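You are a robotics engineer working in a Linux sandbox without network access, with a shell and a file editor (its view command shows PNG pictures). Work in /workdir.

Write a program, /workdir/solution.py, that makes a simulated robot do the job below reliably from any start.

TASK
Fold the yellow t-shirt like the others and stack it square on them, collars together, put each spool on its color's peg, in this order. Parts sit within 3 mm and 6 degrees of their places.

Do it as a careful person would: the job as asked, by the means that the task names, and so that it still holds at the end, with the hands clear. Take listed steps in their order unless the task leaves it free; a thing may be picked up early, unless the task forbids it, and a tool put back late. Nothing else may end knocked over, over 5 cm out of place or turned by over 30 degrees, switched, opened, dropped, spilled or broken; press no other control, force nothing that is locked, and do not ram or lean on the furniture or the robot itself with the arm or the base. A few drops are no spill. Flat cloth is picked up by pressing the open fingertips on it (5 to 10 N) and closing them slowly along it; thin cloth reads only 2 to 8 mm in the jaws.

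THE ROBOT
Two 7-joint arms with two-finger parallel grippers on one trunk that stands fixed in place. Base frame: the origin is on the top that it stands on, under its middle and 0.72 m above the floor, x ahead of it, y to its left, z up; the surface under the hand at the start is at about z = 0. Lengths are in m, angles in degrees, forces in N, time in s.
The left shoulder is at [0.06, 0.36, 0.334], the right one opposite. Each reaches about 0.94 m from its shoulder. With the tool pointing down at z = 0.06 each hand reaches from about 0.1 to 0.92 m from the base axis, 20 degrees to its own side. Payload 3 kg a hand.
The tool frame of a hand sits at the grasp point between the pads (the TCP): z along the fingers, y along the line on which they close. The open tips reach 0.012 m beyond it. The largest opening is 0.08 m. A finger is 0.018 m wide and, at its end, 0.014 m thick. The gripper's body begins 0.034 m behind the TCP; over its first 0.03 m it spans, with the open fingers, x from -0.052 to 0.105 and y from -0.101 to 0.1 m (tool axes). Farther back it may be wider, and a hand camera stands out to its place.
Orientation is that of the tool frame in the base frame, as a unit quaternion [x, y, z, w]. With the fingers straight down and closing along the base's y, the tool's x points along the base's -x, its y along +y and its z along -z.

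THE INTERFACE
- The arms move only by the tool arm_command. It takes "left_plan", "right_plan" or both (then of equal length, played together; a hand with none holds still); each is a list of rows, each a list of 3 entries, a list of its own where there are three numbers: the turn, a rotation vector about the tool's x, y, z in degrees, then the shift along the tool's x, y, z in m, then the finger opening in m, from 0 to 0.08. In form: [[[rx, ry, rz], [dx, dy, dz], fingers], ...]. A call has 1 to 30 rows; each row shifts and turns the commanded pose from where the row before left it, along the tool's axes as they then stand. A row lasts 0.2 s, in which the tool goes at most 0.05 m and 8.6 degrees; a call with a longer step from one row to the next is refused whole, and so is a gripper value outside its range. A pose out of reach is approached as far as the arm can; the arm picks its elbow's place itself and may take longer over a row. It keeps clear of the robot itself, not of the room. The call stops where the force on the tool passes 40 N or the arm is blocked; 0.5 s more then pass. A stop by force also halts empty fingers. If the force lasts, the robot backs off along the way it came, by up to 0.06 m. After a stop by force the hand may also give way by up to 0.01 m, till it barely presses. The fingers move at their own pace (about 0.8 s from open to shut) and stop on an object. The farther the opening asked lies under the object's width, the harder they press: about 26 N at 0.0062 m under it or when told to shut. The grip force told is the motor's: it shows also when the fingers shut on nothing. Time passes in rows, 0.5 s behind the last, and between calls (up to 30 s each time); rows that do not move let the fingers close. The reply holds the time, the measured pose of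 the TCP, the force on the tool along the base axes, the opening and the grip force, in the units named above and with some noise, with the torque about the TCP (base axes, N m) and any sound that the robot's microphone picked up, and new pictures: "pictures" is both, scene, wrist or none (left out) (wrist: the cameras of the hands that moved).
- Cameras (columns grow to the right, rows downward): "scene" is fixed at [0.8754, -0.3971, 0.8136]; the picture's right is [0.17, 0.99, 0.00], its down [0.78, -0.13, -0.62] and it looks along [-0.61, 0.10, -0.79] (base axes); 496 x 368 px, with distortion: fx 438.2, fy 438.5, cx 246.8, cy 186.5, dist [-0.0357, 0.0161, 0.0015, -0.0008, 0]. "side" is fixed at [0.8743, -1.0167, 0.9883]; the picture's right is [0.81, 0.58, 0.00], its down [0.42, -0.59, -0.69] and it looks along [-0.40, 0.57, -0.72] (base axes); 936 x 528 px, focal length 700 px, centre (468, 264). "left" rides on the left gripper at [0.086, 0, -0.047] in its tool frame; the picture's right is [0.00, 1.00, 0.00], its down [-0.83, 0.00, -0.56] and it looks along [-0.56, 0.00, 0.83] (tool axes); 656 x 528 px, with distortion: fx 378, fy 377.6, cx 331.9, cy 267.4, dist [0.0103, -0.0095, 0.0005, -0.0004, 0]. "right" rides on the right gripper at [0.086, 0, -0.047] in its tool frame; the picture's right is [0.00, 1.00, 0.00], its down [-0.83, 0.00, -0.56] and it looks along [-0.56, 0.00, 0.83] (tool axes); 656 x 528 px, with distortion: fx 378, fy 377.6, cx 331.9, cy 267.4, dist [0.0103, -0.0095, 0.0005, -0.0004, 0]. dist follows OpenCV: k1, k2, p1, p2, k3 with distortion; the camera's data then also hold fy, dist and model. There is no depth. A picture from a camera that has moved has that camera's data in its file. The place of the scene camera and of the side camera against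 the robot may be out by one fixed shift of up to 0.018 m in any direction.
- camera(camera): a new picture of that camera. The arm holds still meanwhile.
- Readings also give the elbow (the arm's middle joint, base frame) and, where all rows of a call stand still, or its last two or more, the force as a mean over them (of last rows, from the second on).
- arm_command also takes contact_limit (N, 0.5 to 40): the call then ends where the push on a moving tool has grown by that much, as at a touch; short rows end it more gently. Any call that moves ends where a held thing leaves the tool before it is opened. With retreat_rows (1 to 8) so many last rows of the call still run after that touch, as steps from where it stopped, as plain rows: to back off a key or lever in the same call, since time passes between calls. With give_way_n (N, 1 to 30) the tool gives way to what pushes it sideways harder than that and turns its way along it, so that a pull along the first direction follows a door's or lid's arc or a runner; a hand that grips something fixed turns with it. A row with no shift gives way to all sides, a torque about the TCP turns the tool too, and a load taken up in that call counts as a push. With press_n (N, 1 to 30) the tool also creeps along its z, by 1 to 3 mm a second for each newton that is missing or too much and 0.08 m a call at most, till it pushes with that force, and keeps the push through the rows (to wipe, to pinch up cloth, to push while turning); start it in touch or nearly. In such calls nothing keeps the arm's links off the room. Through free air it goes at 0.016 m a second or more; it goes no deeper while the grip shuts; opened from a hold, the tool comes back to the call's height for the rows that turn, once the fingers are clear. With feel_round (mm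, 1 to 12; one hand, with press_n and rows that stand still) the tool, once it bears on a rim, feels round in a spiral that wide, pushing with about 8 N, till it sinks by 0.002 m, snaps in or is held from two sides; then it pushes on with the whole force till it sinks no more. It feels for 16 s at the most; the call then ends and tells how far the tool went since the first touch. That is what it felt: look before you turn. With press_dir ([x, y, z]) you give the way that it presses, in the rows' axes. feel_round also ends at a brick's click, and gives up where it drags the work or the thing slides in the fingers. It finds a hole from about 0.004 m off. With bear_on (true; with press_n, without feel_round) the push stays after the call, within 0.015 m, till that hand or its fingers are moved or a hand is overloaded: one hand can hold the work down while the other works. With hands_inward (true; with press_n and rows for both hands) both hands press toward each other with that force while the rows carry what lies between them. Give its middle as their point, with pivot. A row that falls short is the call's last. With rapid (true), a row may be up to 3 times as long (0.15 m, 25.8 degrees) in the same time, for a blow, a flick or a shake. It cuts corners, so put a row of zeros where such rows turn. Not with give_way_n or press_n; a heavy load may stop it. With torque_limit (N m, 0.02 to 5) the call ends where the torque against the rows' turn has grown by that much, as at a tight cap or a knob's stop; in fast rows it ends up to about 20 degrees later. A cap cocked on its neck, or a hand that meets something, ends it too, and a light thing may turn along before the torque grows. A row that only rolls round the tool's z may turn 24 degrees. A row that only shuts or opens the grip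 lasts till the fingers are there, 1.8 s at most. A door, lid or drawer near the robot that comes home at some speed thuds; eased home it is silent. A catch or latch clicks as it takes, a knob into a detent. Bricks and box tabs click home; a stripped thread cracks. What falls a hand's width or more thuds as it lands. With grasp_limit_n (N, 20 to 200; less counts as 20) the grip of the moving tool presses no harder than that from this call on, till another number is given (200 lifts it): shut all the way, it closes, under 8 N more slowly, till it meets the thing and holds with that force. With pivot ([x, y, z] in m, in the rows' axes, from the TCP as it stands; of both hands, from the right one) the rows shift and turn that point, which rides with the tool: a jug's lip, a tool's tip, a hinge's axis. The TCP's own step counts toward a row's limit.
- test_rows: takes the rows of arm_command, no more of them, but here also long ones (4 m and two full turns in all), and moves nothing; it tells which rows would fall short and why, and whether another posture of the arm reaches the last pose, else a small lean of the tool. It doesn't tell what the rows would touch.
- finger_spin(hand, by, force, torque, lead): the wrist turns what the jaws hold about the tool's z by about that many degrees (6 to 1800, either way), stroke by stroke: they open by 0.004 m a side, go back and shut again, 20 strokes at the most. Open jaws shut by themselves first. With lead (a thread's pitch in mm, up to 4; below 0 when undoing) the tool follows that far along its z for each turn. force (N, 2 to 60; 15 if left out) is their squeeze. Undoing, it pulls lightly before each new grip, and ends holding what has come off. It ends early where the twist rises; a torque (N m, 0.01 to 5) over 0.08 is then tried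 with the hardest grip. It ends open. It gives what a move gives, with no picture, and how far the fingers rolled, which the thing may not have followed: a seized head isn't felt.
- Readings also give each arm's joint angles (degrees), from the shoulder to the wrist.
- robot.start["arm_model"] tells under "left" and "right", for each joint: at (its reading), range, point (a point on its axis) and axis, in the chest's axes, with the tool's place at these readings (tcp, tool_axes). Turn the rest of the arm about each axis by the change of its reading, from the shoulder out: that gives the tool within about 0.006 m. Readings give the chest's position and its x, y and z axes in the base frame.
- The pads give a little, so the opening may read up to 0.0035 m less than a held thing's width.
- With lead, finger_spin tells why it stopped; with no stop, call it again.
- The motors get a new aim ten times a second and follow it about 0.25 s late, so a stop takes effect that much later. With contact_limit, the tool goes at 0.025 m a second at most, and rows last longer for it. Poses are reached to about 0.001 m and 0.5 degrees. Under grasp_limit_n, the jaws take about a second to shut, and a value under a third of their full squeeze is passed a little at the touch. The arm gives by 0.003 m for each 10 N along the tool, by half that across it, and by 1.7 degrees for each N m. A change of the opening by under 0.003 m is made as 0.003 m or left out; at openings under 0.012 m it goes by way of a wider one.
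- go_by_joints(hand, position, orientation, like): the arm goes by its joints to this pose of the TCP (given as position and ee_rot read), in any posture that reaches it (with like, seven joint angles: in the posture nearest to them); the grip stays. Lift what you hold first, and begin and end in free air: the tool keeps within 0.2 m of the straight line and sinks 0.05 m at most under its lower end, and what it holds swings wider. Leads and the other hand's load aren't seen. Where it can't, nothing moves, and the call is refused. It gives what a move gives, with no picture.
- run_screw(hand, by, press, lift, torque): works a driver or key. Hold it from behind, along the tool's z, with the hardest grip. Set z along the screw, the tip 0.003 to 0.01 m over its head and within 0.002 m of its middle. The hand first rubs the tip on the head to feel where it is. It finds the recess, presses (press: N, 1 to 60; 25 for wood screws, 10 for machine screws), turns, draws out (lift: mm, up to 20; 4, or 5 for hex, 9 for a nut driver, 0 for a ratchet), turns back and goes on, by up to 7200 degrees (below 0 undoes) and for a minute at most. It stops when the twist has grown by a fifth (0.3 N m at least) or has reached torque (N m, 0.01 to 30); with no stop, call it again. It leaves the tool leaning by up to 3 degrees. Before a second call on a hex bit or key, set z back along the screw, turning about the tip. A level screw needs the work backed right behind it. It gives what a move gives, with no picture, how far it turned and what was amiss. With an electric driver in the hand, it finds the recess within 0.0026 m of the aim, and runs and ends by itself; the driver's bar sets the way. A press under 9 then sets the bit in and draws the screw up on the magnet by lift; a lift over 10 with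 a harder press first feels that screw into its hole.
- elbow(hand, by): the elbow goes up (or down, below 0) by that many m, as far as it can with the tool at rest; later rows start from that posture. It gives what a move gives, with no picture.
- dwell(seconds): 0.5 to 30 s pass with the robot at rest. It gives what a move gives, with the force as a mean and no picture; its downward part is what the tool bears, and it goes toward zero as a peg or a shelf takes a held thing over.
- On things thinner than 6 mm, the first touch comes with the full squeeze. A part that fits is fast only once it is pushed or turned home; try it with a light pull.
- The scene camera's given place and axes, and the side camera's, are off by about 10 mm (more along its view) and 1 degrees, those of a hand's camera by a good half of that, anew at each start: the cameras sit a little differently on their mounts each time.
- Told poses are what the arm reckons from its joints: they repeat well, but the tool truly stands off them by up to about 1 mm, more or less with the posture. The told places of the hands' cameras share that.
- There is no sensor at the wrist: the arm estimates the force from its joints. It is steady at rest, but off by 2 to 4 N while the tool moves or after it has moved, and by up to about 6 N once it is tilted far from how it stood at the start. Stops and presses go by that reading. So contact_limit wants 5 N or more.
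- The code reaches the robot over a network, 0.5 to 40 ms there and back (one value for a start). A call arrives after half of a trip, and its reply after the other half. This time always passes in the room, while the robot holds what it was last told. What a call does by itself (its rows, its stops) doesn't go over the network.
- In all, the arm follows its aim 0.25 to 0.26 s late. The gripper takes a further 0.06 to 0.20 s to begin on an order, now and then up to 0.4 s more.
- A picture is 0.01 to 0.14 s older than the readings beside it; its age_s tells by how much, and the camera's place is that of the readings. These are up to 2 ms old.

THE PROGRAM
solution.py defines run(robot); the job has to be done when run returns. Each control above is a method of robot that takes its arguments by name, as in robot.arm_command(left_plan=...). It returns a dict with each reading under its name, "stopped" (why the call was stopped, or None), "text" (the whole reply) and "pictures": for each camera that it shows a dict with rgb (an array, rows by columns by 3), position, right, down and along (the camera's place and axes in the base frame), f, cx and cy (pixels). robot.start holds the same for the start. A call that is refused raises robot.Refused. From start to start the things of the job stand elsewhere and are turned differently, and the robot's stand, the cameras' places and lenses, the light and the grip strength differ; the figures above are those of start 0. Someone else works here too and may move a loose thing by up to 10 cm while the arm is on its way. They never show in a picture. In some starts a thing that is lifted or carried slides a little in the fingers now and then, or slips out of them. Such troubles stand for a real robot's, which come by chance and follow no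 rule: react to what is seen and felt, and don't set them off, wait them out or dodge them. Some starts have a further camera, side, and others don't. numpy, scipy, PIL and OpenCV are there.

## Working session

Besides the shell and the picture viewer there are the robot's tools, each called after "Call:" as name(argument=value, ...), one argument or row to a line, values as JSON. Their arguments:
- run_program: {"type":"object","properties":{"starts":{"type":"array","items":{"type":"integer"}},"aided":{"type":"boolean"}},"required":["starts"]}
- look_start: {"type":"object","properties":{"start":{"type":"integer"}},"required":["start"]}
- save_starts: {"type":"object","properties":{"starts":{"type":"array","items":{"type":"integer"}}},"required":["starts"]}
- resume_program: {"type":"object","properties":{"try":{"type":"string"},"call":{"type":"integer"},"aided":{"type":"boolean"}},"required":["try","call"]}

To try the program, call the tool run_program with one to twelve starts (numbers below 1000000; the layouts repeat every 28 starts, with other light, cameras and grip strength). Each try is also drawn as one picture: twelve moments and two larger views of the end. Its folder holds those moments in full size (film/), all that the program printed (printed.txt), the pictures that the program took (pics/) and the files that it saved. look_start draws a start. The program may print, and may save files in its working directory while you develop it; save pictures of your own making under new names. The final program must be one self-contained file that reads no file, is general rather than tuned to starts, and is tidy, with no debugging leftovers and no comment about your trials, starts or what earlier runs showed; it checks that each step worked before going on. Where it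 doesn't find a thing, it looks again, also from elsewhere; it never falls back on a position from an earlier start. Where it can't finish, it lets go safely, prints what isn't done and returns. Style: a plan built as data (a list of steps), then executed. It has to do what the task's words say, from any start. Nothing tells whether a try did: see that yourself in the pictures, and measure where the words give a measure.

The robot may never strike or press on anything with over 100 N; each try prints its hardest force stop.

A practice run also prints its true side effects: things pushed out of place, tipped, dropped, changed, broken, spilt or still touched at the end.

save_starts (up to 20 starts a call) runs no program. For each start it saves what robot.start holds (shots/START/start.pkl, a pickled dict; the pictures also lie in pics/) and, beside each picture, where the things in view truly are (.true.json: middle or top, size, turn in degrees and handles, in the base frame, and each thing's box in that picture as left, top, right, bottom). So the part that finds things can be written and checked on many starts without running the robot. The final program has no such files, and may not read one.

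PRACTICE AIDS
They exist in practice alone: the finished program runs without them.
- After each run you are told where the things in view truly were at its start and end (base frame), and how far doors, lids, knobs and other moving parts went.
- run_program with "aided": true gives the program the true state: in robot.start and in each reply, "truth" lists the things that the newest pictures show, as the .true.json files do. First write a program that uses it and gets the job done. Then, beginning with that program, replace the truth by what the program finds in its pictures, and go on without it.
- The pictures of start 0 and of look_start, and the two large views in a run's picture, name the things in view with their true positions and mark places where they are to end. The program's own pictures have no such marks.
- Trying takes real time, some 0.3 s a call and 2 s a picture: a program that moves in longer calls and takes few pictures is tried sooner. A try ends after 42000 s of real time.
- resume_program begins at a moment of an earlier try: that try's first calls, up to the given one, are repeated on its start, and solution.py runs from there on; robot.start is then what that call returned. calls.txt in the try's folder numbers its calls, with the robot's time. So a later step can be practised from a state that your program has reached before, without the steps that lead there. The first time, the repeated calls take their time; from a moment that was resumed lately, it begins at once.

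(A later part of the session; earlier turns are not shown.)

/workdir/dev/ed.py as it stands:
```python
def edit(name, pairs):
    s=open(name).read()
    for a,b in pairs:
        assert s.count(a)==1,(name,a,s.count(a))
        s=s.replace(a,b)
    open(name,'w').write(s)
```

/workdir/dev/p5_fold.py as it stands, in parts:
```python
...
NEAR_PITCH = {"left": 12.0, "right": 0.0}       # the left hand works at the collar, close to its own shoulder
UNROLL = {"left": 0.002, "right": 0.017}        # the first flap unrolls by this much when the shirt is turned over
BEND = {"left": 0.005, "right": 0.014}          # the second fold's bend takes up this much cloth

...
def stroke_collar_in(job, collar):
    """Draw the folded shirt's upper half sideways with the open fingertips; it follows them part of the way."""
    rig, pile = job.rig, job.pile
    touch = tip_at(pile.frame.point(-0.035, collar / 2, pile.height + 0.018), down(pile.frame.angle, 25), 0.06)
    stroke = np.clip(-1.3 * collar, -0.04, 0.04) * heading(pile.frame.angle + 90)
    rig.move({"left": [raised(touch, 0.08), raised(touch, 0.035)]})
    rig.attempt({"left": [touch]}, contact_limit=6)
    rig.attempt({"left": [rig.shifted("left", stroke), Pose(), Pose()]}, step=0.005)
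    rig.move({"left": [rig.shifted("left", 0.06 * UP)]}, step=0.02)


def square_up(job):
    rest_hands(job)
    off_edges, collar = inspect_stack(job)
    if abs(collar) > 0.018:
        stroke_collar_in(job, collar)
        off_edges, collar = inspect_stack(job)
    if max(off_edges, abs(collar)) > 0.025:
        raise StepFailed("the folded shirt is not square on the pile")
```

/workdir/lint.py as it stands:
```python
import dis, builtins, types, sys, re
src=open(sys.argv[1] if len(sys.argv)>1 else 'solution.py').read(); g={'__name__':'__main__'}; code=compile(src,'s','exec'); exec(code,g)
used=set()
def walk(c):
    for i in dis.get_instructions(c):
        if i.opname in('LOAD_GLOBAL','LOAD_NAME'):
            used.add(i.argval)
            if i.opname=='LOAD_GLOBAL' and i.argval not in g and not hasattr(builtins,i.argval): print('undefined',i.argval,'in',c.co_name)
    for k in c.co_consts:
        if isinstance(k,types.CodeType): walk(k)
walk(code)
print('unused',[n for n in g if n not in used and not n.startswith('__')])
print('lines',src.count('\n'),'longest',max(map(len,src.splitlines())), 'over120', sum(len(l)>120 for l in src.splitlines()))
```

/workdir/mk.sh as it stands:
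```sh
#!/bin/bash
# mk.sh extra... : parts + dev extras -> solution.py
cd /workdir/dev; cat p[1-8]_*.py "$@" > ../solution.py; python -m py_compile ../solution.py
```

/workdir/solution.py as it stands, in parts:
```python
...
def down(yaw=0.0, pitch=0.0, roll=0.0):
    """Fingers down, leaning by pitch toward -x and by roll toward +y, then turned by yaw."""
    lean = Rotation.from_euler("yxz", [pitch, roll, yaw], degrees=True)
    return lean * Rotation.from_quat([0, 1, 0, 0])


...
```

```bash
cd /workdir; cat dev/p4_cloth.py
```

```text
# ---------------------------------------------------------------- finding the shirts

class Outline:
    """The outline of the largest patch of a mask on a plan."""

    def __init__(self, plan, mask):
        patches = contours_of(cv2.morphologyEx((mask & plan.seen).astype(np.uint8), cv2.MORPH_OPEN, disc(2)))
        if not patches or cv2.contourArea(patches[0]) * plan.cell ** 2 < 0.004:
            raise NotSeen("no garment is in view")
        self.plan, self.mask = plan, filled(patches[0], mask.shape)
        self.area = self.mask.sum() * plan.cell ** 2
        self.edge = plan.points(patches[0][:, 0])
        self.centre = plan.points(np.argwhere(self.mask).mean(axis=0)[::-1])
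        in_sight = cv2.erode(plan.seen.astype(np.uint8), disc(3), borderValue=0)
        self.cut = (in_sight[patches[0][:, 0, 1], patches[0][:, 0, 0]] == 0).sum() > 25

    def whole(self):
        if self.cut:
            raise NotSeen("a garment is partly out of view")
        return self

    def mirror_frame(self, angles):
        """The frame on the outline's centre whose heading is its best axis of symmetry."""
        tree = KDTree(self.edge[:, :2])

        def lopsidedness(angle):
            frame = Frame(self.centre, angle)
            s, t = frame.local(self.edge[::3]).T
            return np.minimum(tree.query(frame.point(s[:, None], -t[:, None])[:, :2])[0], 0.01).mean()

        return Frame(self.centre, min(angles, key=lopsidedness))

    def bounds(self, frame):
        """The least and the greatest s and t."""
        local = frame.local(self.edge)
        return local.min(axis=0), local.max(axis=0)

    def across(self, frame, s):
        """The t of the right and of the left edge at s."""
        local = frame.local(self.edge)
        t = local[np.abs(local[:, 0] - s) < 0.002, 1]
        if len(t) < 2:
            raise NotSeen("a garment is shorter than expected")
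        return t.min(), t.max()


def yellow_outline(view, centre, z=CLOTH_HEIGHT, size=(0.7, 0.8)):
    plan = Plan(view, centre, size, z)
    return Outline(plan, is_yellow(plan.hsv))


@dataclass
class Shirt:
    """The shirt as it lay spread out; s runs from the collar to the hem."""
    frame: Frame
    length: float
    half_width: float
    sleeve_s: float
    sleeve_reach: float


def find_shirt(view, centre):
    outline = yellow_outline(view, centre).whole()
    frame = outline.mirror_frame(np.arange(-45, 45, 0.25))
    (collar, right), (hem, left) = outline.bounds(frame)
    frame = Frame(frame.point(collar, (left + right) / 2), frame.angle)
    local = frame.local(outline.edge)
    shirt = Shirt(frame, hem - collar, np.ptp(outline.across(frame, 0.85 * (hem - collar))) / 2,
                  local[local[:, 1].argmax(), 0], (left - right) / 2)
    if shirt.sleeve_s > shirt.length / 2 or shirt.sleeve_reach < 1.2 * shirt.half_width:
        raise NotSeen("no shirt lies spread out with its collar toward the robot")
    return shirt


def find_collar(plan, frame):
    """The t of the yellow shirt's collar, open toward the frame's -s: a light band between two dark seams."""
    s, t = plan.window(0.07, frame.angle)
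    off_band = np.where(s > 0.015, np.abs(np.hypot(s / 0.055, t / 0.046) - 1), 1)
    texture = np.clip(weave(plan), -0.1, 0.1) * is_yellow(plan.hsv)
    score = local_mean(texture, off_band < 0.07) - local_mean(texture, np.abs(off_band - 0.18) < 0.04)
    _, best, _, cell = cv2.minMaxLoc(score)
    if best < 0.058:
        raise NotSeen("no collar shows on top")
    return frame.local(plan.points(cell))[1]


@dataclass
class Pile:
    """The top shirt of the pile; s runs from its middle away from the collar."""
    frame: Frame
    length: float
    width: float
    height: float


def pile_outline(view, centre, z):
    """The outline of the patch of one colour, other than yellow, that is shaped like a folded shirt."""
    plan = Plan(view, centre, (0.6, 0.6), z)
    coloured = plan.seen & (plan.hsv[..., 1] > 75) & (plan.hsv[..., 2] > 20) & ~is_yellow(plan.hsv)
    hue = plan.hsv[..., 0].astype(int)
    for band in np.argsort(-np.bincount(hue[coloured] // 10, minlength=18))[:4]:
        mask = coloured & (np.abs((hue - 10 * band + 85) % 180 - 90) < 16)
        patches = contours_of(cv2.morphologyEx(mask.astype(np.uint8), cv2.MORPH_OPEN, disc(2)))
        if patches:
            hull = cv2.convexHull(patches[0])
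            narrow, long = sorted(np.array(cv2.minAreaRect(hull)[1]) * plan.cell)
            if 0.12 < narrow and long < 0.34 and cv2.contourArea(hull) * plan.cell ** 2 > 0.85 * narrow * long:
                outline = Outline(plan, filled(hull, mask.shape))
                if not outline.cut:
                    return outline
    raise NotSeen("no pile is in view")


def level_of(first, second, centre):
    """The height at which two views of the cloth round a point agree best."""
    def agreement(z):
        a, b = (weave(Plan(view, centre, (0.14, 0.14), z)) for view in (first, second))
        return np.corrcoef(a.ravel(), b.ravel())[0, 1]

    return max(np.arange(0.01, 0.12, 0.002), key=agreement)


def find_pile(view, centre, height):
    outline = pile_outline(view, centre, height)
    frame = outline.mirror_frame(np.arange(-90, 90, 0.5))
    low, high = outline.bounds(frame)
    frame = Frame(frame.point(*(low + high) / 2), frame.angle)
    s, t = frame.local(outline.plan.points(np.argwhere(outline.mask)[:, ::-1])).T
    brightness = outline.plan.hsv[..., 2][outline.mask]
    if brightness[s < -0.05].mean() > brightness[s > 0.05].mean():     # the collar makes its end the darker one
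        frame.angle += 180
    return Pile(frame, *(high - low), height)
```

```bash
cd /workdir/dev; time python t_fin.py 037; python t_str.py 036 037
```

```text
280 mis 0.0001 edges s  -8 -14 t -10   0 size  -7  10 w [197, 184, 172] collar [31, -2]
281 mis 0.0001 edges s  -5  -5 t -13 -13 size  -0   0 w [188, 178, 163] collar [23, -6]
282 mis 0.0001 edges s  -4  -5 t   7   9 size  -2   2 w [190, 182, 170] collar [11]
283 mis 0.0001 edges s -11 -10 t  -6   6 size   1  12 w [200, 185, 171] collar [1]
284 mis 0.0001 edges s   8   9 t  -9  -4 size   1   5 w [193, 185, 165] collar [-11]
288 mis 0.0001 edges s  -1  -5 t  -5  -3 size  -3   1 w [189, 179, 169] collar [20, -2]
291 mis 0.0001 edges s  -6  -9 t -15  -7 size  -3   8 w [197, 179, 166] collar [23, -2]
293 mis 0.0001 edges s  -2  -9 t  -0   3 size  -7   3 w [190, 179, 169] collar [22, -1]
296 mis 0.0001 edges s   7  -0 t   1  12 size  -8  11 w [199, 194, 177] collar [14]
299 mis 0.0001 edges s  -6  -8 t  -8   0 size  -3   8 w [193, 179, 166] collar [18, 1]
303 mis 0.0002 edges s  -2   1 t   1   6 size   4   5 w [192, 179, 166] collar [6]
307 mis 0.0001 edges s  -6 -10 t  -3  -3 size  -3  -1 w [187, 181, 168] collar [-3]
036 strip collar, w collar, w hem | packet collar, mid near, mid far
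[  5.5 173.4 177.4   3.2  -2.1   1.3] [ 3.5  2.7 17.2 13.1  5.8  2.2]
[11.  6.  5. 10.  5.  7.  3.  6. -0. 10.  1.  3.]
[ 24.  14. -15.  16.  17.  11. -16.   8.   1.  -3.  -9. -11.]
037 strip collar, w collar, w hem | packet collar, mid near, mid far
[  4.  170.6 175.1  12.9   3.3   0.5] [ 3.3  4.4  7.8 11.9  4.4  3. ]
[ 8.  6.  2.  0.  3.  9.  6. -0.  0.  7.  7. -0.]
[ 31.  23.  11.   1. -11.  20.  23.  22.  14.  18.   6.  -3.]
real	0m24.700s
user	0m27.807s
sys	0m1.721s
```

View /workdir/pics/a.png

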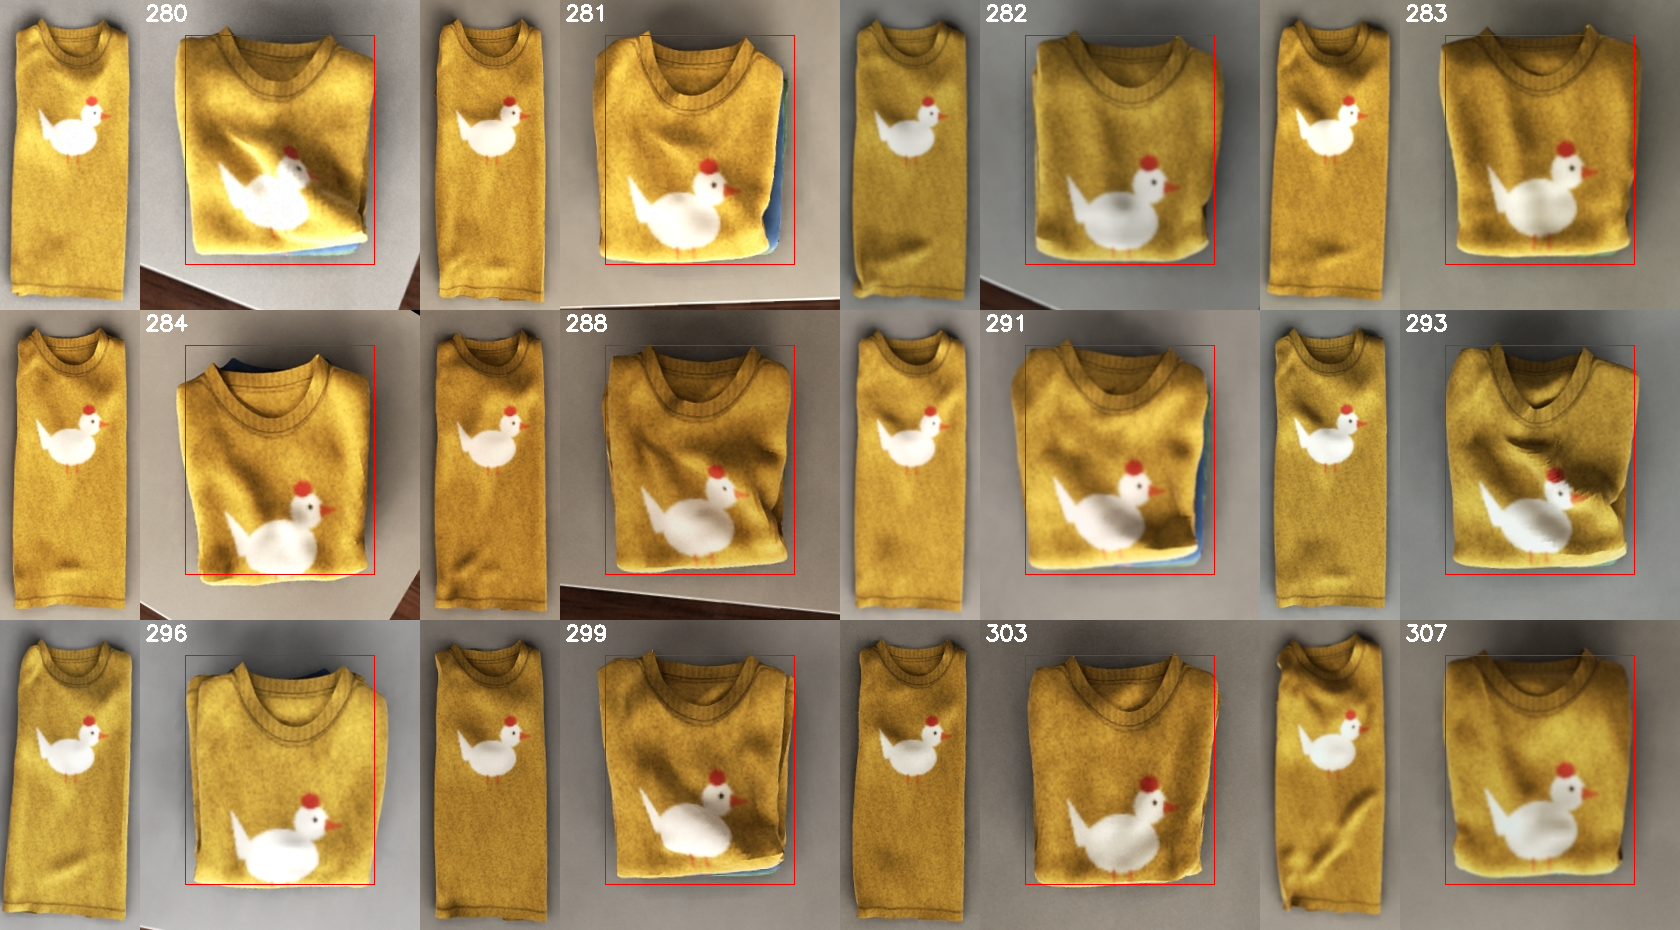

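```bash
cd /workdir; cmp solution.py dev/old/final_v1.py && echo same; wc solution.py
```

```text
same
 1425  8181 67595 solution.py
```

```bash
cd /workdir/dev; mkdir -p old/r037; cp p[1-8]_*.py old/r037/; python - <<'E'
from ed import edit
edit('p5_fold.py',[
 ('UNROLL = {"left": 0.002,','UNROLL = {"left": 0.005,'),
 ('BEND = {"left": 0.005,','BEND = {"left": 0.007,'),
 ('pile.height + 0.018), down(pile.frame.angle, 25)','pile.height + 0.02), down(pile.frame.angle, 25)'),
 ('np.clip(-1.3 * collar, -0.04, 0.04)','np.clip(-0.8 * collar, -0.03, 0.03)'),
 ('if abs(collar) > 0.018:','if abs(collar) > 0.022:'),
])
E
cd ..; ./mk.sh; python lint.py; diff solution.py dev/old/final_v1.py; grep -n '"side"\|"scene"' solution.py
cp solution.py dev/old/final_v2.py
```

```text
unused ['run']
lines 1425 longest 120 over120 0
511,512c511,512
< UNROLL = {"left": 0.005, "right": 0.017}        # the first flap unrolls by this much when the shirt is turned over
< BEND = {"left": 0.007, "right": 0.014}          # the second fold's bend takes up this much cloth
---
> UNROLL = {"left": 0.002, "right": 0.017}        # the first flap unrolls by this much when the shirt is turned over
> BEND = {"left": 0.005, "right": 0.014}          # the second fold's bend takes up this much cloth
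841,842c841,842
<     touch = tip_at(pile.frame.point(-0.035, collar / 2, pile.height + 0.02), down(pile.frame.angle, 25), 0.06)
<     stroke = np.clip(-0.8 * collar, -0.03, 0.03) * heading(pile.frame.angle + 90)
---
>     touch = tip_at(pile.frame.point(-0.035, collar / 2, pile.height + 0.018), down(pile.frame.angle, 25), 0.06)
>     stroke = np.clip(-1.3 * collar, -0.04, 0.04) * heading(pile.frame.angle + 90)
852c852
<     if abs(collar) > 0.022:
---
>     if abs(collar) > 0.018:
```

Call:
run_program(
  starts=[341,342,343,345,346,348,350,353,354,357,361,362],
)

```text
start 341: the program ran to its end; ended at 429 s after 246 calls; force stops 0; side effects: none; picture: runs/038_start341/film.png
truly, at the start (base frame, m): yellow t-shirt middle [0.356, -0.055, 0.002], its own corners (two of the hem, then the upper outer ends) [[0.587, 0.112, 0.002], [0.588, -0.221, 0.002], [0.241, -0.307, 0.003], [0.241, 0.197, 0.003]], the middle of its top edge [0.153, -0.055, 0.002], 100% lying open; red darning spool middle [0.582, -0.36, 0.022], turned -160.0 degrees; green darning spool middle [0.494, -0.487, 0.022], turned -3.0 degrees; white darning spool middle [0.466, -0.373, 0.022], turned -101.0 degrees; blue darning spool middle [0.398, -0.324, 0.022], turned 62.0 degrees; orange darning spool middle [0.425, -0.447, 0.022], turned -74.0 degrees; purple darning spool middle [0.559, -0.502, 0.022], turned -155.0 degrees; spool peg board middle [0.28, -0.44, 0.029], turned 90.0 degrees; folded blue t-shirt middle [0.467, 0.276, 0.031], turned 90.0 degrees; folded green t-shirt middle [0.468, 0.285, 0.01], turned 87.0 degrees
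truly, at the end (base frame, m): yellow t-shirt middle [0.49, 0.279, 0.055], its own corners (two of the hem, then the upper outer ends) [[0.386, 0.247, 0.052], [0.379, 0.303, 0.06], [0.456, 0.225, 0.055], [0.459, 0.337, 0.067]], the middle of its top edge [0.381, 0.291, 0.062], 27% lying open; red darning spool middle [0.255, -0.492, 0.044], turned 172.0 degrees; green darning spool middle [0.254, -0.438, 0.044], turned -3.0 degrees; white darning spool middle [0.253, -0.385, 0.044], turned -109.0 degrees; blue darning spool middle [0.32, -0.492, 0.044], turned 30.0 degrees; orange darning spool middle [0.319, -0.437, 0.044], turned -103.0 degrees; purple darning spool middle [0.318, -0.383, 0.044], turned -175.0 degrees; folded blue t-shirt middle [0.467, 0.276, 0.031], turned 90.0 degrees; folded green t-shirt middle [0.468, 0.285, 0.01], turned 87.0 degrees; spool peg board middle [0.286, -0.438, 0.029], turned 91.0 degrees

start 342: the program ran to its end; ended at 395 s after 269 calls; force stops 0; side effects: none; picture: runs/038_start342/film.png
truly, at the start (base frame, m): yellow t-shirt middle [0.356, -0.055, 0.002], its own corners (two of the hem, then the upper outer ends) [[0.587, 0.112, 0.002], [0.588, -0.221, 0.002], [0.241, -0.307, 0.003], [0.241, 0.197, 0.003]], the middle of its top edge [0.153, -0.055, 0.002], 100% lying open; red darning spool middle [0.575, -0.46, 0.022], turned -130.0 degrees; green darning spool middle [0.458, -0.45, 0.022], turned -130.0 degrees; white darning spool middle [0.422, -0.385, 0.022], turned 105.0 degrees; blue darning spool middle [0.539, -0.327, 0.022], turned -28.0 degrees; orange darning spool middle [0.371, -0.312, 0.022], turned 102.0 degrees; purple darning spool middle [0.428, -0.515,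 0.022], turned -59.0 degrees; spool peg board middle [0.28, -0.44, 0.029], turned 90.0 degrees; folded blue t-shirt middle [0.459, 0.333, 0.031], turned 88.0 degrees
truly, at the end (base frame, m): yellow t-shirt middle [0.459, 0.333, 0.054], its own corners (two of the hem, then the upper outer ends) [[0.367, 0.299, 0.05], [0.356, 0.374, 0.046], [0.414, 0.293, 0.051], [0.412, 0.359, 0.052]], the middle of its top edge [0.349, 0.341, 0.043], 27% lying open; red darning spool middle [0.248, -0.491, 0.044], turned -144.0 degrees; green darning spool middle [0.247, -0.437, 0.044], turned -149.0 degrees; white darning spool middle [0.248, -0.383, 0.044], turned 85.0 degrees; blue darning spool middle [0.314, -0.491, 0.044], turned -49.0 degrees; orange darning spool middle [0.314, -0.437, 0.044], turned 82.0 degrees; purple darning spool middle [0.313, -0.383, 0.044], turned -79.0 degrees; folded blue t-shirt middle [0.459, 0.333, 0.031], turned 88.0 degrees; folded green t-shirt middle [0.461, 0.344, 0.01], turned 86.0 degrees; spool peg board middle [0.28, -0.437, 0.029], turned 90.0 degrees
put the white spool on its peg, attempt 1: the spool no longer stands where it did

start 343: the program ran to its end; ended at 396 s after 249 calls; force stops 0; side effects: none; picture: runs/038_start343/film.png
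truly, at the start (base frame, m): yellow t-shirt middle [0.356, -0.055, 0.002], its own corners (two of the hem, then the upper outer ends) [[0.587, 0.112, 0.002], [0.588, -0.221, 0.002], [0.241, -0.307, 0.003], [0.241, 0.197, 0.003]], the middle of its top edge [0.153, -0.055, 0.002], 100% lying open; red darning spool middle [0.484, -0.45, 0.022], turned -91.0 degrees; green darning spool middle [0.412, -0.264, 0.022], turned -41.0 degrees; white darning spool middle [0.421, -0.439, 0.022], turned -98.0 degrees; blue darning spool middle [0.547, -0.445, 0.022], turned 169.0 degrees; orange darning spool middle [0.468, -0.344, 0.022], turned -42.0 degrees; purple darning spool middle [0.365, -0.324, 0.022], turned 84.0 degrees; spool peg board middle [0.28, -0.44, 0.029], turned 90.0 degrees
truly, at the end (base frame, m): yellow t-shirt middle [0.383, 0.351, 0.053], its own corners (two of the hem, then the upper outer ends) [[0.283, 0.329, 0.051], [0.287, 0.396, 0.048], [0.323, 0.323, 0.052], [0.334, 0.392, 0.054]], the middle of its top edge [0.279, 0.372, 0.043], 27% lying open; red darning spool middle [0.249, -0.488, 0.044], turned -100.0 degrees; green darning spool middle [0.249, -0.434, 0.044], turned -69.0 degrees; white darning spool middle [0.249, -0.381, 0.044], turned -77.0 degrees; blue darning spool middle [0.316, -0.488, 0.044], turned 140.0 degrees; orange darning spool middle [0.315, -0.434, 0.044], turned -72.0 degrees; purple darning spool middle [0.315, -0.379, 0.044], turned 61.0 degrees; folded blue t-shirt middle [0.377, 0.352, 0.031], turned 82.0 degrees; folded green t-shirt middle [0.38, 0.366, 0.01], turned 79.0 degrees; spool peg board middle [0.282, -0.434, 0.029], turned 90.0 degrees

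start 345: the program ran to its end; ended at 384 s after 265 calls; force stops 0; side effects: none; picture: runs/038_start345/film.png
truly, at the start (base frame, m): yellow t-shirt middle [0.356, -0.055, 0.002], its own corners (two of the hem, then the upper outer ends) [[0.587, 0.112, 0.002], [0.588, -0.221, 0.002], [0.241, -0.307, 0.003], [0.241, 0.197, 0.003]], the middle of its top edge [0.153, -0.055, 0.002], 100% lying open; red darning spool middle [0.532, -0.457, 0.022], turned 122.0 degrees; green darning spool middle [0.439, -0.272, 0.022], turned 99.0 degrees; white darning spool middle [0.406, -0.59, 0.022], turned 104.0 degrees; blue darning spool middle [0.431, -0.38, 0.022], turned 109.0 degrees; orange darning spool middle [0.428, -0.437, 0.022], turned 84.0 degrees; purple darning spool middle [0.552, -0.337, 0.022], turned -178.0 degrees; spool peg board middle [0.28, -0.44, 0.029], turned 90.0 degrees
truly, at the end (base frame, m): yellow t-shirt middle [0.359, 0.335, 0.054], its own corners (two of the hem, then the upper outer ends) [[0.291, 0.291, 0.051], [0.254, 0.364, 0.043], [0.326, 0.298, 0.052], [0.301, 0.367, 0.053]], the middle of its top edge [0.248, 0.309, 0.037], 27% lying open; red darning spool middle [0.248, -0.495, 0.044], turned 99.0 degrees; green darning spool middle [0.247, -0.441, 0.044], turned 79.0 degrees; white darning spool middle [0.247, -0.387, 0.044], turned 84.0 degrees; blue darning spool middle [0.314, -0.494, 0.044], turned 85.0 degrees; orange darning spool middle [0.313, -0.44, 0.044], turned 65.0 degrees; purple darning spool middle [0.313, -0.386, 0.044], turned 160.0 degrees; folded blue t-shirt middle [0.364, 0.338, 0.031], turned 103.0 degrees; folded green t-shirt middle [0.362, 0.34, 0.01], turned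 100.0 degrees; spool peg board middle [0.28, -0.44, 0.029], turned 90.0 degrees
put the blue spool on its peg, attempt 1: the spool no longer stands where it did

start 346: the program ran to its end; ended at 397 s after 268 calls; force stops 0; side effects: none; picture: runs/038_start346/film.png
truly, at the start (base frame, m): yellow t-shirt middle [0.356, -0.055, 0.002], its own corners (two of the hem, then the upper outer ends) [[0.587, 0.112, 0.002], [0.588, -0.221, 0.002], [0.241, -0.307, 0.003], [0.241, 0.197, 0.003]], the middle of its top edge [0.153, -0.055, 0.002], 100% lying open; red darning spool middle [0.448, -0.442, 0.022], turned -24.0 degrees; green darning spool middle [0.548, -0.3, 0.022], turned 120.0 degrees; white darning spool middle [0.405, -0.566, 0.022], turned -76.0 degrees; blue darning spool middle [0.542, -0.496, 0.022], turned 80.0 degrees; orange darning spool middle [0.431, -0.345, 0.022], turned -178.0 degrees; purple darning spool middle [0.574, -0.422, 0.022], turned -70.0 degrees; spool peg board middle [0.28, -0.44, 0.029], turned 90.0 degrees
truly, at the end (base frame, m): yellow t-shirt middle [0.372, 0.336, 0.054], its own corners (two of the hem, then the upper outer ends) [[0.281, 0.295, 0.056], [0.261, 0.347, 0.048], [0.333, 0.299, 0.053], [0.322, 0.383, 0.055]], the middle of its top edge [0.266, 0.313, 0.052], 25% lying open; red darning spool middle [0.247, -0.493, 0.044], turned -47.0 degrees; green darning spool middle [0.247, -0.438, 0.044], turned 100.0 degrees; white darning spool middle [0.247, -0.384, 0.044], turned -95.0 degrees; blue darning spool middle [0.312, -0.492, 0.044], turned 38.0 degrees; orange darning spool middle [0.313, -0.439, 0.044], turned 162.0 degrees; purple darning spool middle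 [0.313, -0.384, 0.044], turned -90.0 degrees; folded blue t-shirt middle [0.357, 0.335, 0.031], turned 97.0 degrees; folded green t-shirt middle [0.355, 0.339, 0.01], turned 95.0 degrees; spool peg board middle [0.28, -0.438, 0.029], turned 90.0 degrees
put the blue spool on its peg, attempt 1: stopped in row 8 (right hand): the held thing left the tool; the commanded pose is now the measured one

start 348: the program ran to its end; ended at 399 s after 243 calls; force stops 0; side effects: none; picture: runs/038_start348/film.png
truly, at the start (base frame, m): yellow t-shirt middle [0.356, -0.055, 0.002], its own corners (two of the hem, then the upper outer ends) [[0.587, 0.112, 0.002], [0.588, -0.221, 0.002], [0.241, -0.307, 0.003], [0.241, 0.197, 0.003]], the middle of its top edge [0.153, -0.055, 0.002], 100% lying open; red darning spool middle [0.557, -0.48, 0.022], turned 179.0 degrees; green darning spool middle [0.458, -0.442, 0.022], turned -170.0 degrees; white darning spool middle [0.479, -0.521, 0.022], turned -15.0 degrees; blue darning spool middle [0.48, -0.267, 0.022], turned -65.0 degrees; orange darning spool middle [0.42, -0.347, 0.022], turned 89.0 degrees; purple darning spool middle [0.559, -0.359, 0.022], turned 70.0 degrees; spool peg board middle [0.28, -0.44, 0.029], turned 90.0 degrees
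truly, at the end (base frame, m): yellow t-shirt middle [0.458, 0.331, 0.055], its own corners (two of the hem, then the upper outer ends) [[0.378, 0.274, 0.048], [0.353, 0.362, 0.044], [0.412, 0.285, 0.051], [0.391, 0.352, 0.069]], the middle of its top edge [0.346, 0.326, 0.043], 29% lying open; red darning spool middle [0.245, -0.495, 0.044], turned 145.0 degrees; green darning spool middle [0.247, -0.441, 0.044], turned 158.0 degrees; white darning spool middle [0.247, -0.388, 0.044], turned -27.0 degrees; blue darning spool middle [0.311, -0.496, 0.044], turned -95.0 degrees; orange darning spool middle [0.312, -0.443, 0.044], turned 57.0 degrees; purple darning spool middle [0.312, -0.388, 0.044], turned 60.0 degrees; folded blue t-shirt middle [0.454, 0.329, 0.031], turned 100.0 degrees; folded green t-shirt middle [0.452, 0.332, 0.01], turned 97.0 degrees; spool peg board middle [0.279, -0.442, 0.029], turned 89.0 degrees

start 350: the program ran to its end; ended at 342 s after 238 calls; force stops 0; side effects: none; picture: runs/038_start350/film.png
truly, at the start (base frame, m): yellow t-shirt middle [0.356, -0.055, 0.002], its own corners (two of the hem, then the upper outer ends) [[0.587, 0.112, 0.002], [0.588, -0.221, 0.002], [0.241, -0.307, 0.003], [0.241, 0.197, 0.003]], the middle of its top edge [0.153, -0.055, 0.002], 100% lying open; red darning spool middle [0.388, -0.525, 0.022], turned 164.0 degrees; green darning spool middle [0.451, -0.409, 0.022], turned 172.0 degrees; white darning spool middle [0.488, -0.315, 0.022], turned 30.0 degrees; blue darning spool middle [0.408, -0.294, 0.022], turned 128.0 degrees; orange darning spool middle [0.545, -0.293, 0.022], turned -7.0 degrees; purple darning spool middle [0.519, -0.427, 0.022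], turned -46.0 degrees; spool peg board middle [0.28, -0.44, 0.029], turned 90.0 degrees
truly, at the end (base frame, m): yellow t-shirt middle [0.423, 0.349, 0.054], its own corners (two of the hem, then the upper outer ends) [[0.329, 0.312, 0.054], [0.332, 0.39, 0.052], [0.369, 0.296, 0.06], [0.369, 0.386, 0.054]], the middle of its top edge [0.312, 0.36, 0.047], 27% lying open; red darning spool middle [0.247, -0.495, 0.044], turned 135.0 degrees; green darning spool middle [0.247, -0.441, 0.044], turned -178.0 degrees; white darning spool middle [0.247, -0.388, 0.044], turned 19.0 degrees; blue darning spool middle [0.313, -0.495, 0.044], turned 99.0 degrees; orange darning spool middle [0.313, -0.441, 0.044], turned -36.0 degrees; purple darning spool middle [0.313, -0.387, 0.044], turned -57.0 degrees; folded blue t-shirt middle [0.415, 0.347, 0.031], turned 90.0 degrees; folded green t-shirt middle [0.416, 0.356, 0.01], turned 88.0 degrees; spool peg board middle [0.28, -0.441, 0.029], turned 90.0 degrees

start 353: the program ran to its end; ended at 372 s after 250 calls; force stops 0; side effects: none; picture: runs/038_start353/film.png
truly, at the start (base frame, m): yellow t-shirt middle [0.356, -0.055, 0.002], its own corners (two of the hem, then the upper outer ends) [[0.587, 0.112, 0.002], [0.588, -0.221, 0.002], [0.241, -0.307, 0.003], [0.241, 0.197, 0.003]], the middle of its top edge [0.153, -0.055, 0.002], 100% lying open; red darning spool middle [0.392, -0.458, 0.022], turned 2.0 degrees; green darning spool middle [0.481, -0.455, 0.022], turned -79.0 degrees; white darning spool middle [0.386, -0.561, 0.022], turned 172.0 degrees; blue darning spool middle [0.499, -0.315, 0.022], turned 135.0 degrees; orange darning spool middle [0.549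, -0.424, 0.022], turned 45.0 degrees; purple darning spool middle [0.4, -0.345, 0.022], turned -14.0 degrees; spool peg board middle [0.28, -0.44, 0.029], turned 90.0 degrees
truly, at the end (base frame, m): yellow t-shirt middle [0.366, 0.348, 0.054], its own corners (two of the hem, then the upper outer ends) [[0.263, 0.351, 0.05], [0.295, 0.435, 0.044], [0.315, 0.355, 0.058], [0.341, 0.405, 0.058]], the middle of its top edge [0.264, 0.396, 0.043], 28% lying open; red darning spool middle [0.248, -0.494, 0.044], turned -35.0 degrees; green darning spool middle [0.249, -0.44, 0.044], turned -110.0 degrees; white darning spool middle [0.249, -0.387, 0.044], turned 164.0 degrees; blue darning spool middle [0.313, -0.496, 0.044], turned 105.0 degrees; orange darning spool middle [0.314, -0.442, 0.044], turned 15.0 degrees; purple darning spool middle [0.315, -0.387, 0.044], turned -26.0 degrees; folded blue t-shirt middle [0.364, 0.351, 0.031], turned 62.0 degrees; folded green t-shirt middle [0.37, 0.353, 0.01], turned 60.0 degrees; spool peg board middle [0.281, -0.441, 0.029], turned 89.0 degrees

start 354: the program ran to its end; ended at 395 s after 244 calls; force stops 0; side effects: none; picture: runs/038_start354/film.png
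truly, at the start (base frame, m): yellow t-shirt middle [0.356, -0.155, 0.002], its own corners (two of the hem, then the upper outer ends) [[0.587, 0.012, 0.002], [0.588, -0.321, 0.002], [0.241, -0.407, 0.003], [0.241, 0.097, 0.003]], the middle of its top edge [0.153, -0.155, 0.002], 100% lying open; red darning spool middle [0.542, -0.532, 0.022], turned -177.0 degrees; green darning spool middle [0.523, -0.593, 0.022], turned -128.0 degrees; white darning spool middle [0.417, -0.57, 0.022], turned 19.0 degrees; blue darning spool middle [0.548, -0.38, 0.022], turned 132.0 degrees; orange darning spool middle [0.381, -0.348, 0.022], turned -30.0 degrees; purple darning spool middle [0.366, -0.682, 0.022], turned 154.0 degrees; spool peg board middle [0.28, -0.54, 0.029], turned 90.0 degrees
truly, at the end (base frame, m): yellow t-shirt middle [0.411, 0.25, 0.055], its own corners (two of the hem, then the upper outer ends) [[0.323, 0.258, 0.057], [0.311, 0.323, 0.047], [0.36, 0.229, 0.055], [0.415, 0.309, 0.056]], the middle of its top edge [0.309, 0.281, 0.049], 26% lying open; red darning spool middle [0.247, -0.598, 0.044], turned 162.0 degrees; green darning spool middle [0.245, -0.545, 0.044], turned -148.0 degrees; white darning spool middle [0.242, -0.491, 0.044], turned -1.0 degrees; blue darning spool middle [0.313, -0.596, 0.044], turned 113.0 degrees; orange darning spool middle [0.311, -0.541, 0.044], turned -50.0 degrees; purple darning spool middle [0.308, -0.488, 0.044], turned 134.0 degrees; folded blue t-shirt middle [0.399, 0.258, 0.031], turned 68.0 degrees; folded green t-shirt middle [0.405, 0.261, 0.01], turned 66.0 degrees; spool peg board middle [0.278, -0.543, 0.029], turned 92.0 degrees

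start 357: the program ran to its end; ended at 361 s after 249 calls; force stops 0; side effects: none; picture: runs/038_start357/film.png
truly, at the start (base frame, m): yellow t-shirt middle [0.356, -0.155, 0.002], its own corners (two of the hem, then the upper outer ends) [[0.587, 0.012, 0.002], [0.588, -0.321, 0.002], [0.241, -0.407, 0.003], [0.241, 0.097, 0.003]], the middle of its top edge [0.153, -0.155, 0.002], 100% lying open; red darning spool middle [0.491, -0.538, 0.022], turned 16.0 degrees; green darning spool middle [0.571, -0.479, 0.022], turned 65.0 degrees; white darning spool middle [0.365, -0.387, 0.022], turned 168.0 degrees; blue darning spool middle [0.538, -0.406, 0.022], turned -150.0 degrees; orange darning spool middle [0.398, -0.457, 0.022], turned 125.0 degrees; purple darning spool middle [0.557, -0.571, 0.022], turned 60.0 degrees; spool peg board middle [0.28, -0.54, 0.029], turned 90.0 degrees; folded blue t-shirt middle [0.334, 0.243, 0.031], turned 113.0 degrees; folded green t-shirt middle [0.332, 0.251, 0.01], turned 111.0 degrees
truly, at the end (base frame, m): yellow t-shirt middle [0.337, 0.248, 0.053], its own corners (two of the hem, then the upper outer ends) [[0.26, 0.167, 0.047], [0.231, 0.238, 0.047], [0.299, 0.191, 0.051], [0.272, 0.252, 0.054]], the middle of its top edge [0.236, 0.202, 0.045], 27% lying open; red darning spool middle [0.251, -0.593, 0.044], turned -32.0 degrees; green darning spool middle [0.249, -0.539, 0.044], turned 49.0 degrees; white darning spool middle [0.248, -0.485, 0.044], turned 152.0 degrees; blue darning spool middle [0.316, -0.591, 0.044], turned -171.0 degrees; orange darning spool middle [0.315, -0.537, 0.044], turned 106.0 degrees; purple darning spool middle [0.314, -0.483, 0.044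], turned 35.0 degrees; folded blue t-shirt middle [0.334, 0.243, 0.031], turned 113.0 degrees; spool peg board middle [0.282, -0.538, 0.029], turned 92.0 degrees; folded green t-shirt middle [0.332, 0.251, 0.01], turned 111.0 degrees

start 361: the program ran to its end; ended at 387 s after 264 calls; force stops 0; side effects: none; picture: runs/038_start361/film.png
truly, at the start (base frame, m): yellow t-shirt middle [0.356, -0.155, 0.002], its own corners (two of the hem, then the upper outer ends) [[0.587, 0.012, 0.002], [0.588, -0.321, 0.002], [0.241, -0.407, 0.003], [0.241, 0.097, 0.003]], the middle of its top edge [0.153, -0.155, 0.002], 100% lying open; red darning spool middle [0.493, -0.413, 0.022], turned -175.0 degrees; green darning spool middle [0.435, -0.465, 0.022], turned 112.0 degrees; white darning spool middle [0.35, -0.663, 0.022], turned 63.0 degrees; blue darning spool middle [0.575, -0.431, 0.022], turned -61.0 degrees; orange darning spool middle [0.354, -0.418, 0.022], turned 75.0 degrees; purple darning spool middle [0.48, -0.632, 0.022], turned -77.0 degrees; spool peg board middle [0.28, -0.54, 0.029], turned 90.0 degrees
truly, at the end (base frame, m): yellow t-shirt middle [0.385, 0.238, 0.055], its own corners (two of the hem, then the upper outer ends) [[0.268, 0.203, 0.049], [0.274, 0.283, 0.045], [0.335, 0.201, 0.051], [0.37, 0.294, 0.058]], the middle of its top edge [0.279, 0.261, 0.054], 27% lying open; red darning spool middle [0.248, -0.593, 0.044], turned -175.0 degrees; green darning spool middle [0.248, -0.539, 0.044], turned 85.0 degrees; white darning spool middle [0.248, -0.485, 0.044], turned 53.0 degrees; blue darning spool middle [0.313, -0.593, 0.044], turned -91.0 degrees; orange darning spool middle [0.314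, -0.539, 0.044], turned 15.0 degrees; purple darning spool middle [0.314, -0.485, 0.044], turned -87.0 degrees; folded blue t-shirt middle [0.371, 0.242, 0.031], turned 79.0 degrees; folded green t-shirt middle [0.375, 0.254, 0.01], turned 77.0 degrees; spool peg board middle [0.281, -0.539, 0.029], turned 90.0 degrees
put the green spool on its peg, attempt 1: stopped in row 3 (right hand): the held thing left the tool; the commanded pose is now the measured one

start 362: the program ran to its end; ended at 385 s after 253 calls; force stops 1, the hardest at 48 N; side effects: none; picture: runs/038_start362/film.png
truly, at the start (base frame, m): yellow t-shirt middle [0.356, -0.055, 0.002], its own corners (two of the hem, then the upper outer ends) [[0.587, 0.112, 0.002], [0.588, -0.221, 0.002], [0.241, -0.307, 0.003], [0.241, 0.197, 0.003]], the middle of its top edge [0.153, -0.055, 0.002], 100% lying open; red darning spool middle [0.393, -0.362, 0.022], turned -29.0 degrees; green darning spool middle [0.446, -0.349, 0.022], turned -1.0 degrees; white darning spool middle [0.406, -0.428, 0.022], turned 130.0 degrees; blue darning spool middle [0.54, -0.279, 0.022], turned 87.0 degrees; orange darning spool middle [0.475, -0.252, 0.022], turned -171.0 degrees; purple darning spool middle [0.528, -0.484, 0.022], turned 44.0 degrees; spool peg board middle [0.28, -0.44, 0.029], turned 90.0 degrees
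truly, at the end (base frame, m): yellow t-shirt middle [0.421, 0.331, 0.054], its own corners (two of the hem, then the upper outer ends) [[0.312, 0.311, 0.048], [0.338, 0.404, 0.046], [0.362, 0.295, 0.053], [0.407, 0.389, 0.056]], the middle of its top edge [0.317, 0.375, 0.043], 27% lying open; red darning spool middle [0.246, -0.496, 0.044], turned -61.0 degrees; green darning spool middle [0.246, -0.441, 0.044], turned -35.0 degrees; white darning spool middle [0.248, -0.388, 0.044], turned 119.0 degrees; blue darning spool middle [0.312, -0.497, 0.044], turned 56.0 degrees; orange darning spool middle [0.313, -0.442, 0.044], turned -163.0 degrees; purple darning spool middle [0.313, -0.389, 0.044], turned 35.0 degrees; folded blue t-shirt middle [0.417, 0.331, 0.031], turned 68.0 degrees; folded green t-shirt middle [0.423, 0.335, 0.01], turned 66.0 degrees; spool peg board middle [0.28, -0.442, 0.029], turned 89.0 degrees
fold the shirt's left side in, attempt 1: stopped in row 2 (left hand): the force on the tool passed its limit at 48 N (the readings are from after the stop); the commanded pose is now the measured one
```

```bash
cd /workdir; cd dev; python t_fin.py 038; python t_str.py 038
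```

```text
341 mis 0.0001 edges s  11   9 t   2   1 size  -3  -1 w [187, 183, 170] collar [19]
342 mis 0.0001 edges s  -7 -13 t  -1   4 size  -6   5 w [190, 179, 169] collar [22, 9]
343 mis 0.0001 edges s  -2  -6 t  -4   9 size  -4  12 w [199, 185, 171] collar [20, 8]
345 mis 0.0001 edges s -10 -15 t   1  -2 size  -5  -3 w [186, 175, 169] collar [5]
346 mis 0.0002 edges s   1   1 t  -5  -9 size  -0  -5 w [183, 176, 162] collar [-8]
348 mis 0.0001 edges s  -7  -6 t   4   9 size   1   5 w [193, 188, 169] collar [21]
350 mis 0.0001 edges s   2   3 t   3  12 size   1  10 w [198, 181, 168] collar [20]
353 mis 0.0001 edges s  -7  -3 t  -5   1 size   4   5 w [193, 183, 177] collar [-3]
354 mis 0.0001 edges s   6   3 t   3  -6 size  -3  -9 w [174, 175, 169] collar [-4]
357 mis 0.0001 edges s  -3  -7 t   6  15 size  -5   9 w [196, 184, 169] collar [9]
361 mis 0.0001 edges s   5  -0 t  -8  -0 size  -5   8 w [191, 189, 172] collar [7]
362 mis 0.0001 edges s  -9  -4 t   1   6 size   4   5 w [189, 189, 170] collar [9]
038 strip collar, w collar, w hem | packet collar, mid near, mid far
[  4.4 171.3 178.2   9.8   2.4   1.1] [ 3.   2.6  5.2 10.2  5.3  2. ]
[ 8.  6.  1.  6.  1.  6. 11.  5. -0.  2.  5.  4.]
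[19. 22. 20.  5. -8. 21. 20. -3. -4.  9.  7.  9.]
```

View /workdir/pics/a.png

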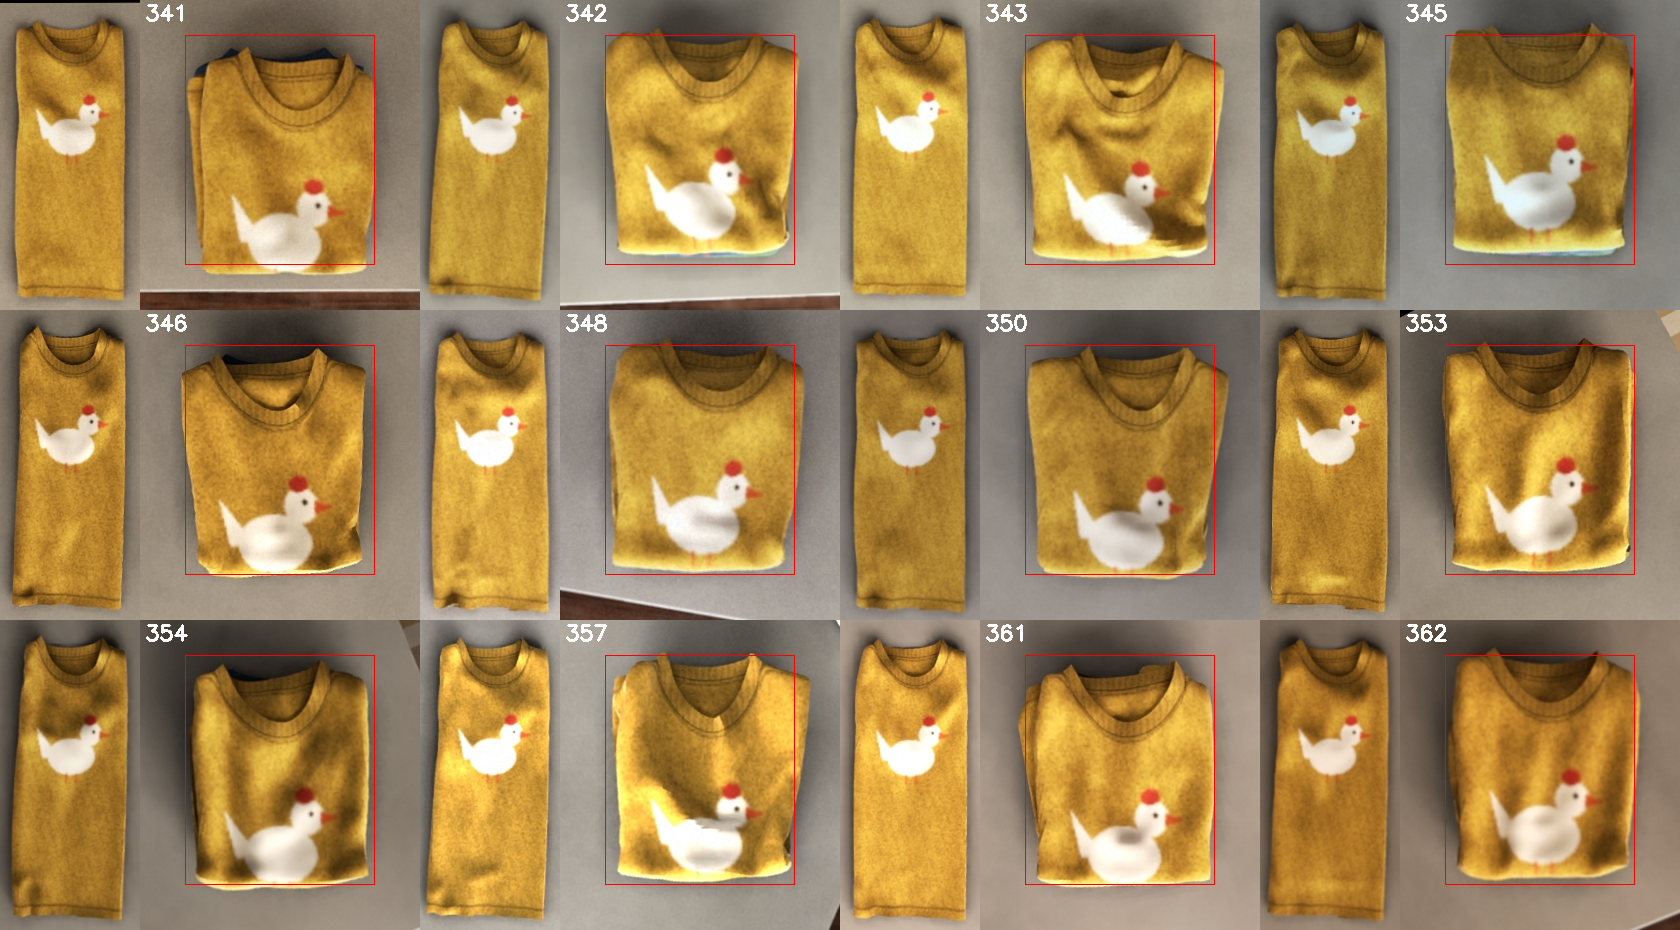

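```bash
cd /workdir/runs; ls 038_start362 038_start362/film; grep -n -i "limit\|stopp" 038_start362/calls.txt | head; sed -n 24,44p 038_start362/calls.txt | cut -c1-220; for s in 342 345 346 361; do echo == $s; cat 038_start$s/printed.txt; done
```

```text
038_start362:
calls.txt
film
film.png
pics
printed.txt
solution.py

038_start362/film:
00_0s.png
01_20s.png
02_43s.png
03_63s.png
04_93s.png
05_113s.png
06_144s.png
07_173s.png
08_215s.png
09_253s.png
10_323s.png
11_385s.png
24 31.9 s dwell
25 31.9 s camera
26 33.9 s arm_command
27 37.2 s arm_command
28 38.2 s dwell
29 38.2 s camera
30 40.5 s arm_command
31 41.5 s dwell
32 41.5 s camera
33 43.2 s arm_command
34 44.2 s dwell
35 44.2 s camera
36 47.0 s arm_command
37 48.0 s dwell
38 48.0 s camera
39 52.5 s arm_command
40 53.4 s arm_command
41 54.4 s dwell
42 54.4 s camera
43 56.6 s arm_command
44 57.6 s dwell
== 342
put the white spool on its peg, attempt 1: the spool no longer stands where it did
== 345
put the blue spool on its peg, attempt 1: the spool no longer stands where it did
== 346
put the blue spool on its peg, attempt 1: stopped in row 8 (right hand): the held thing left the tool; the commanded pose is now the measured one
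== 361
put the green spool on its peg, attempt 1: stopped in row 3 (right hand): the held thing left the tool; the commanded pose is now the measured one
```

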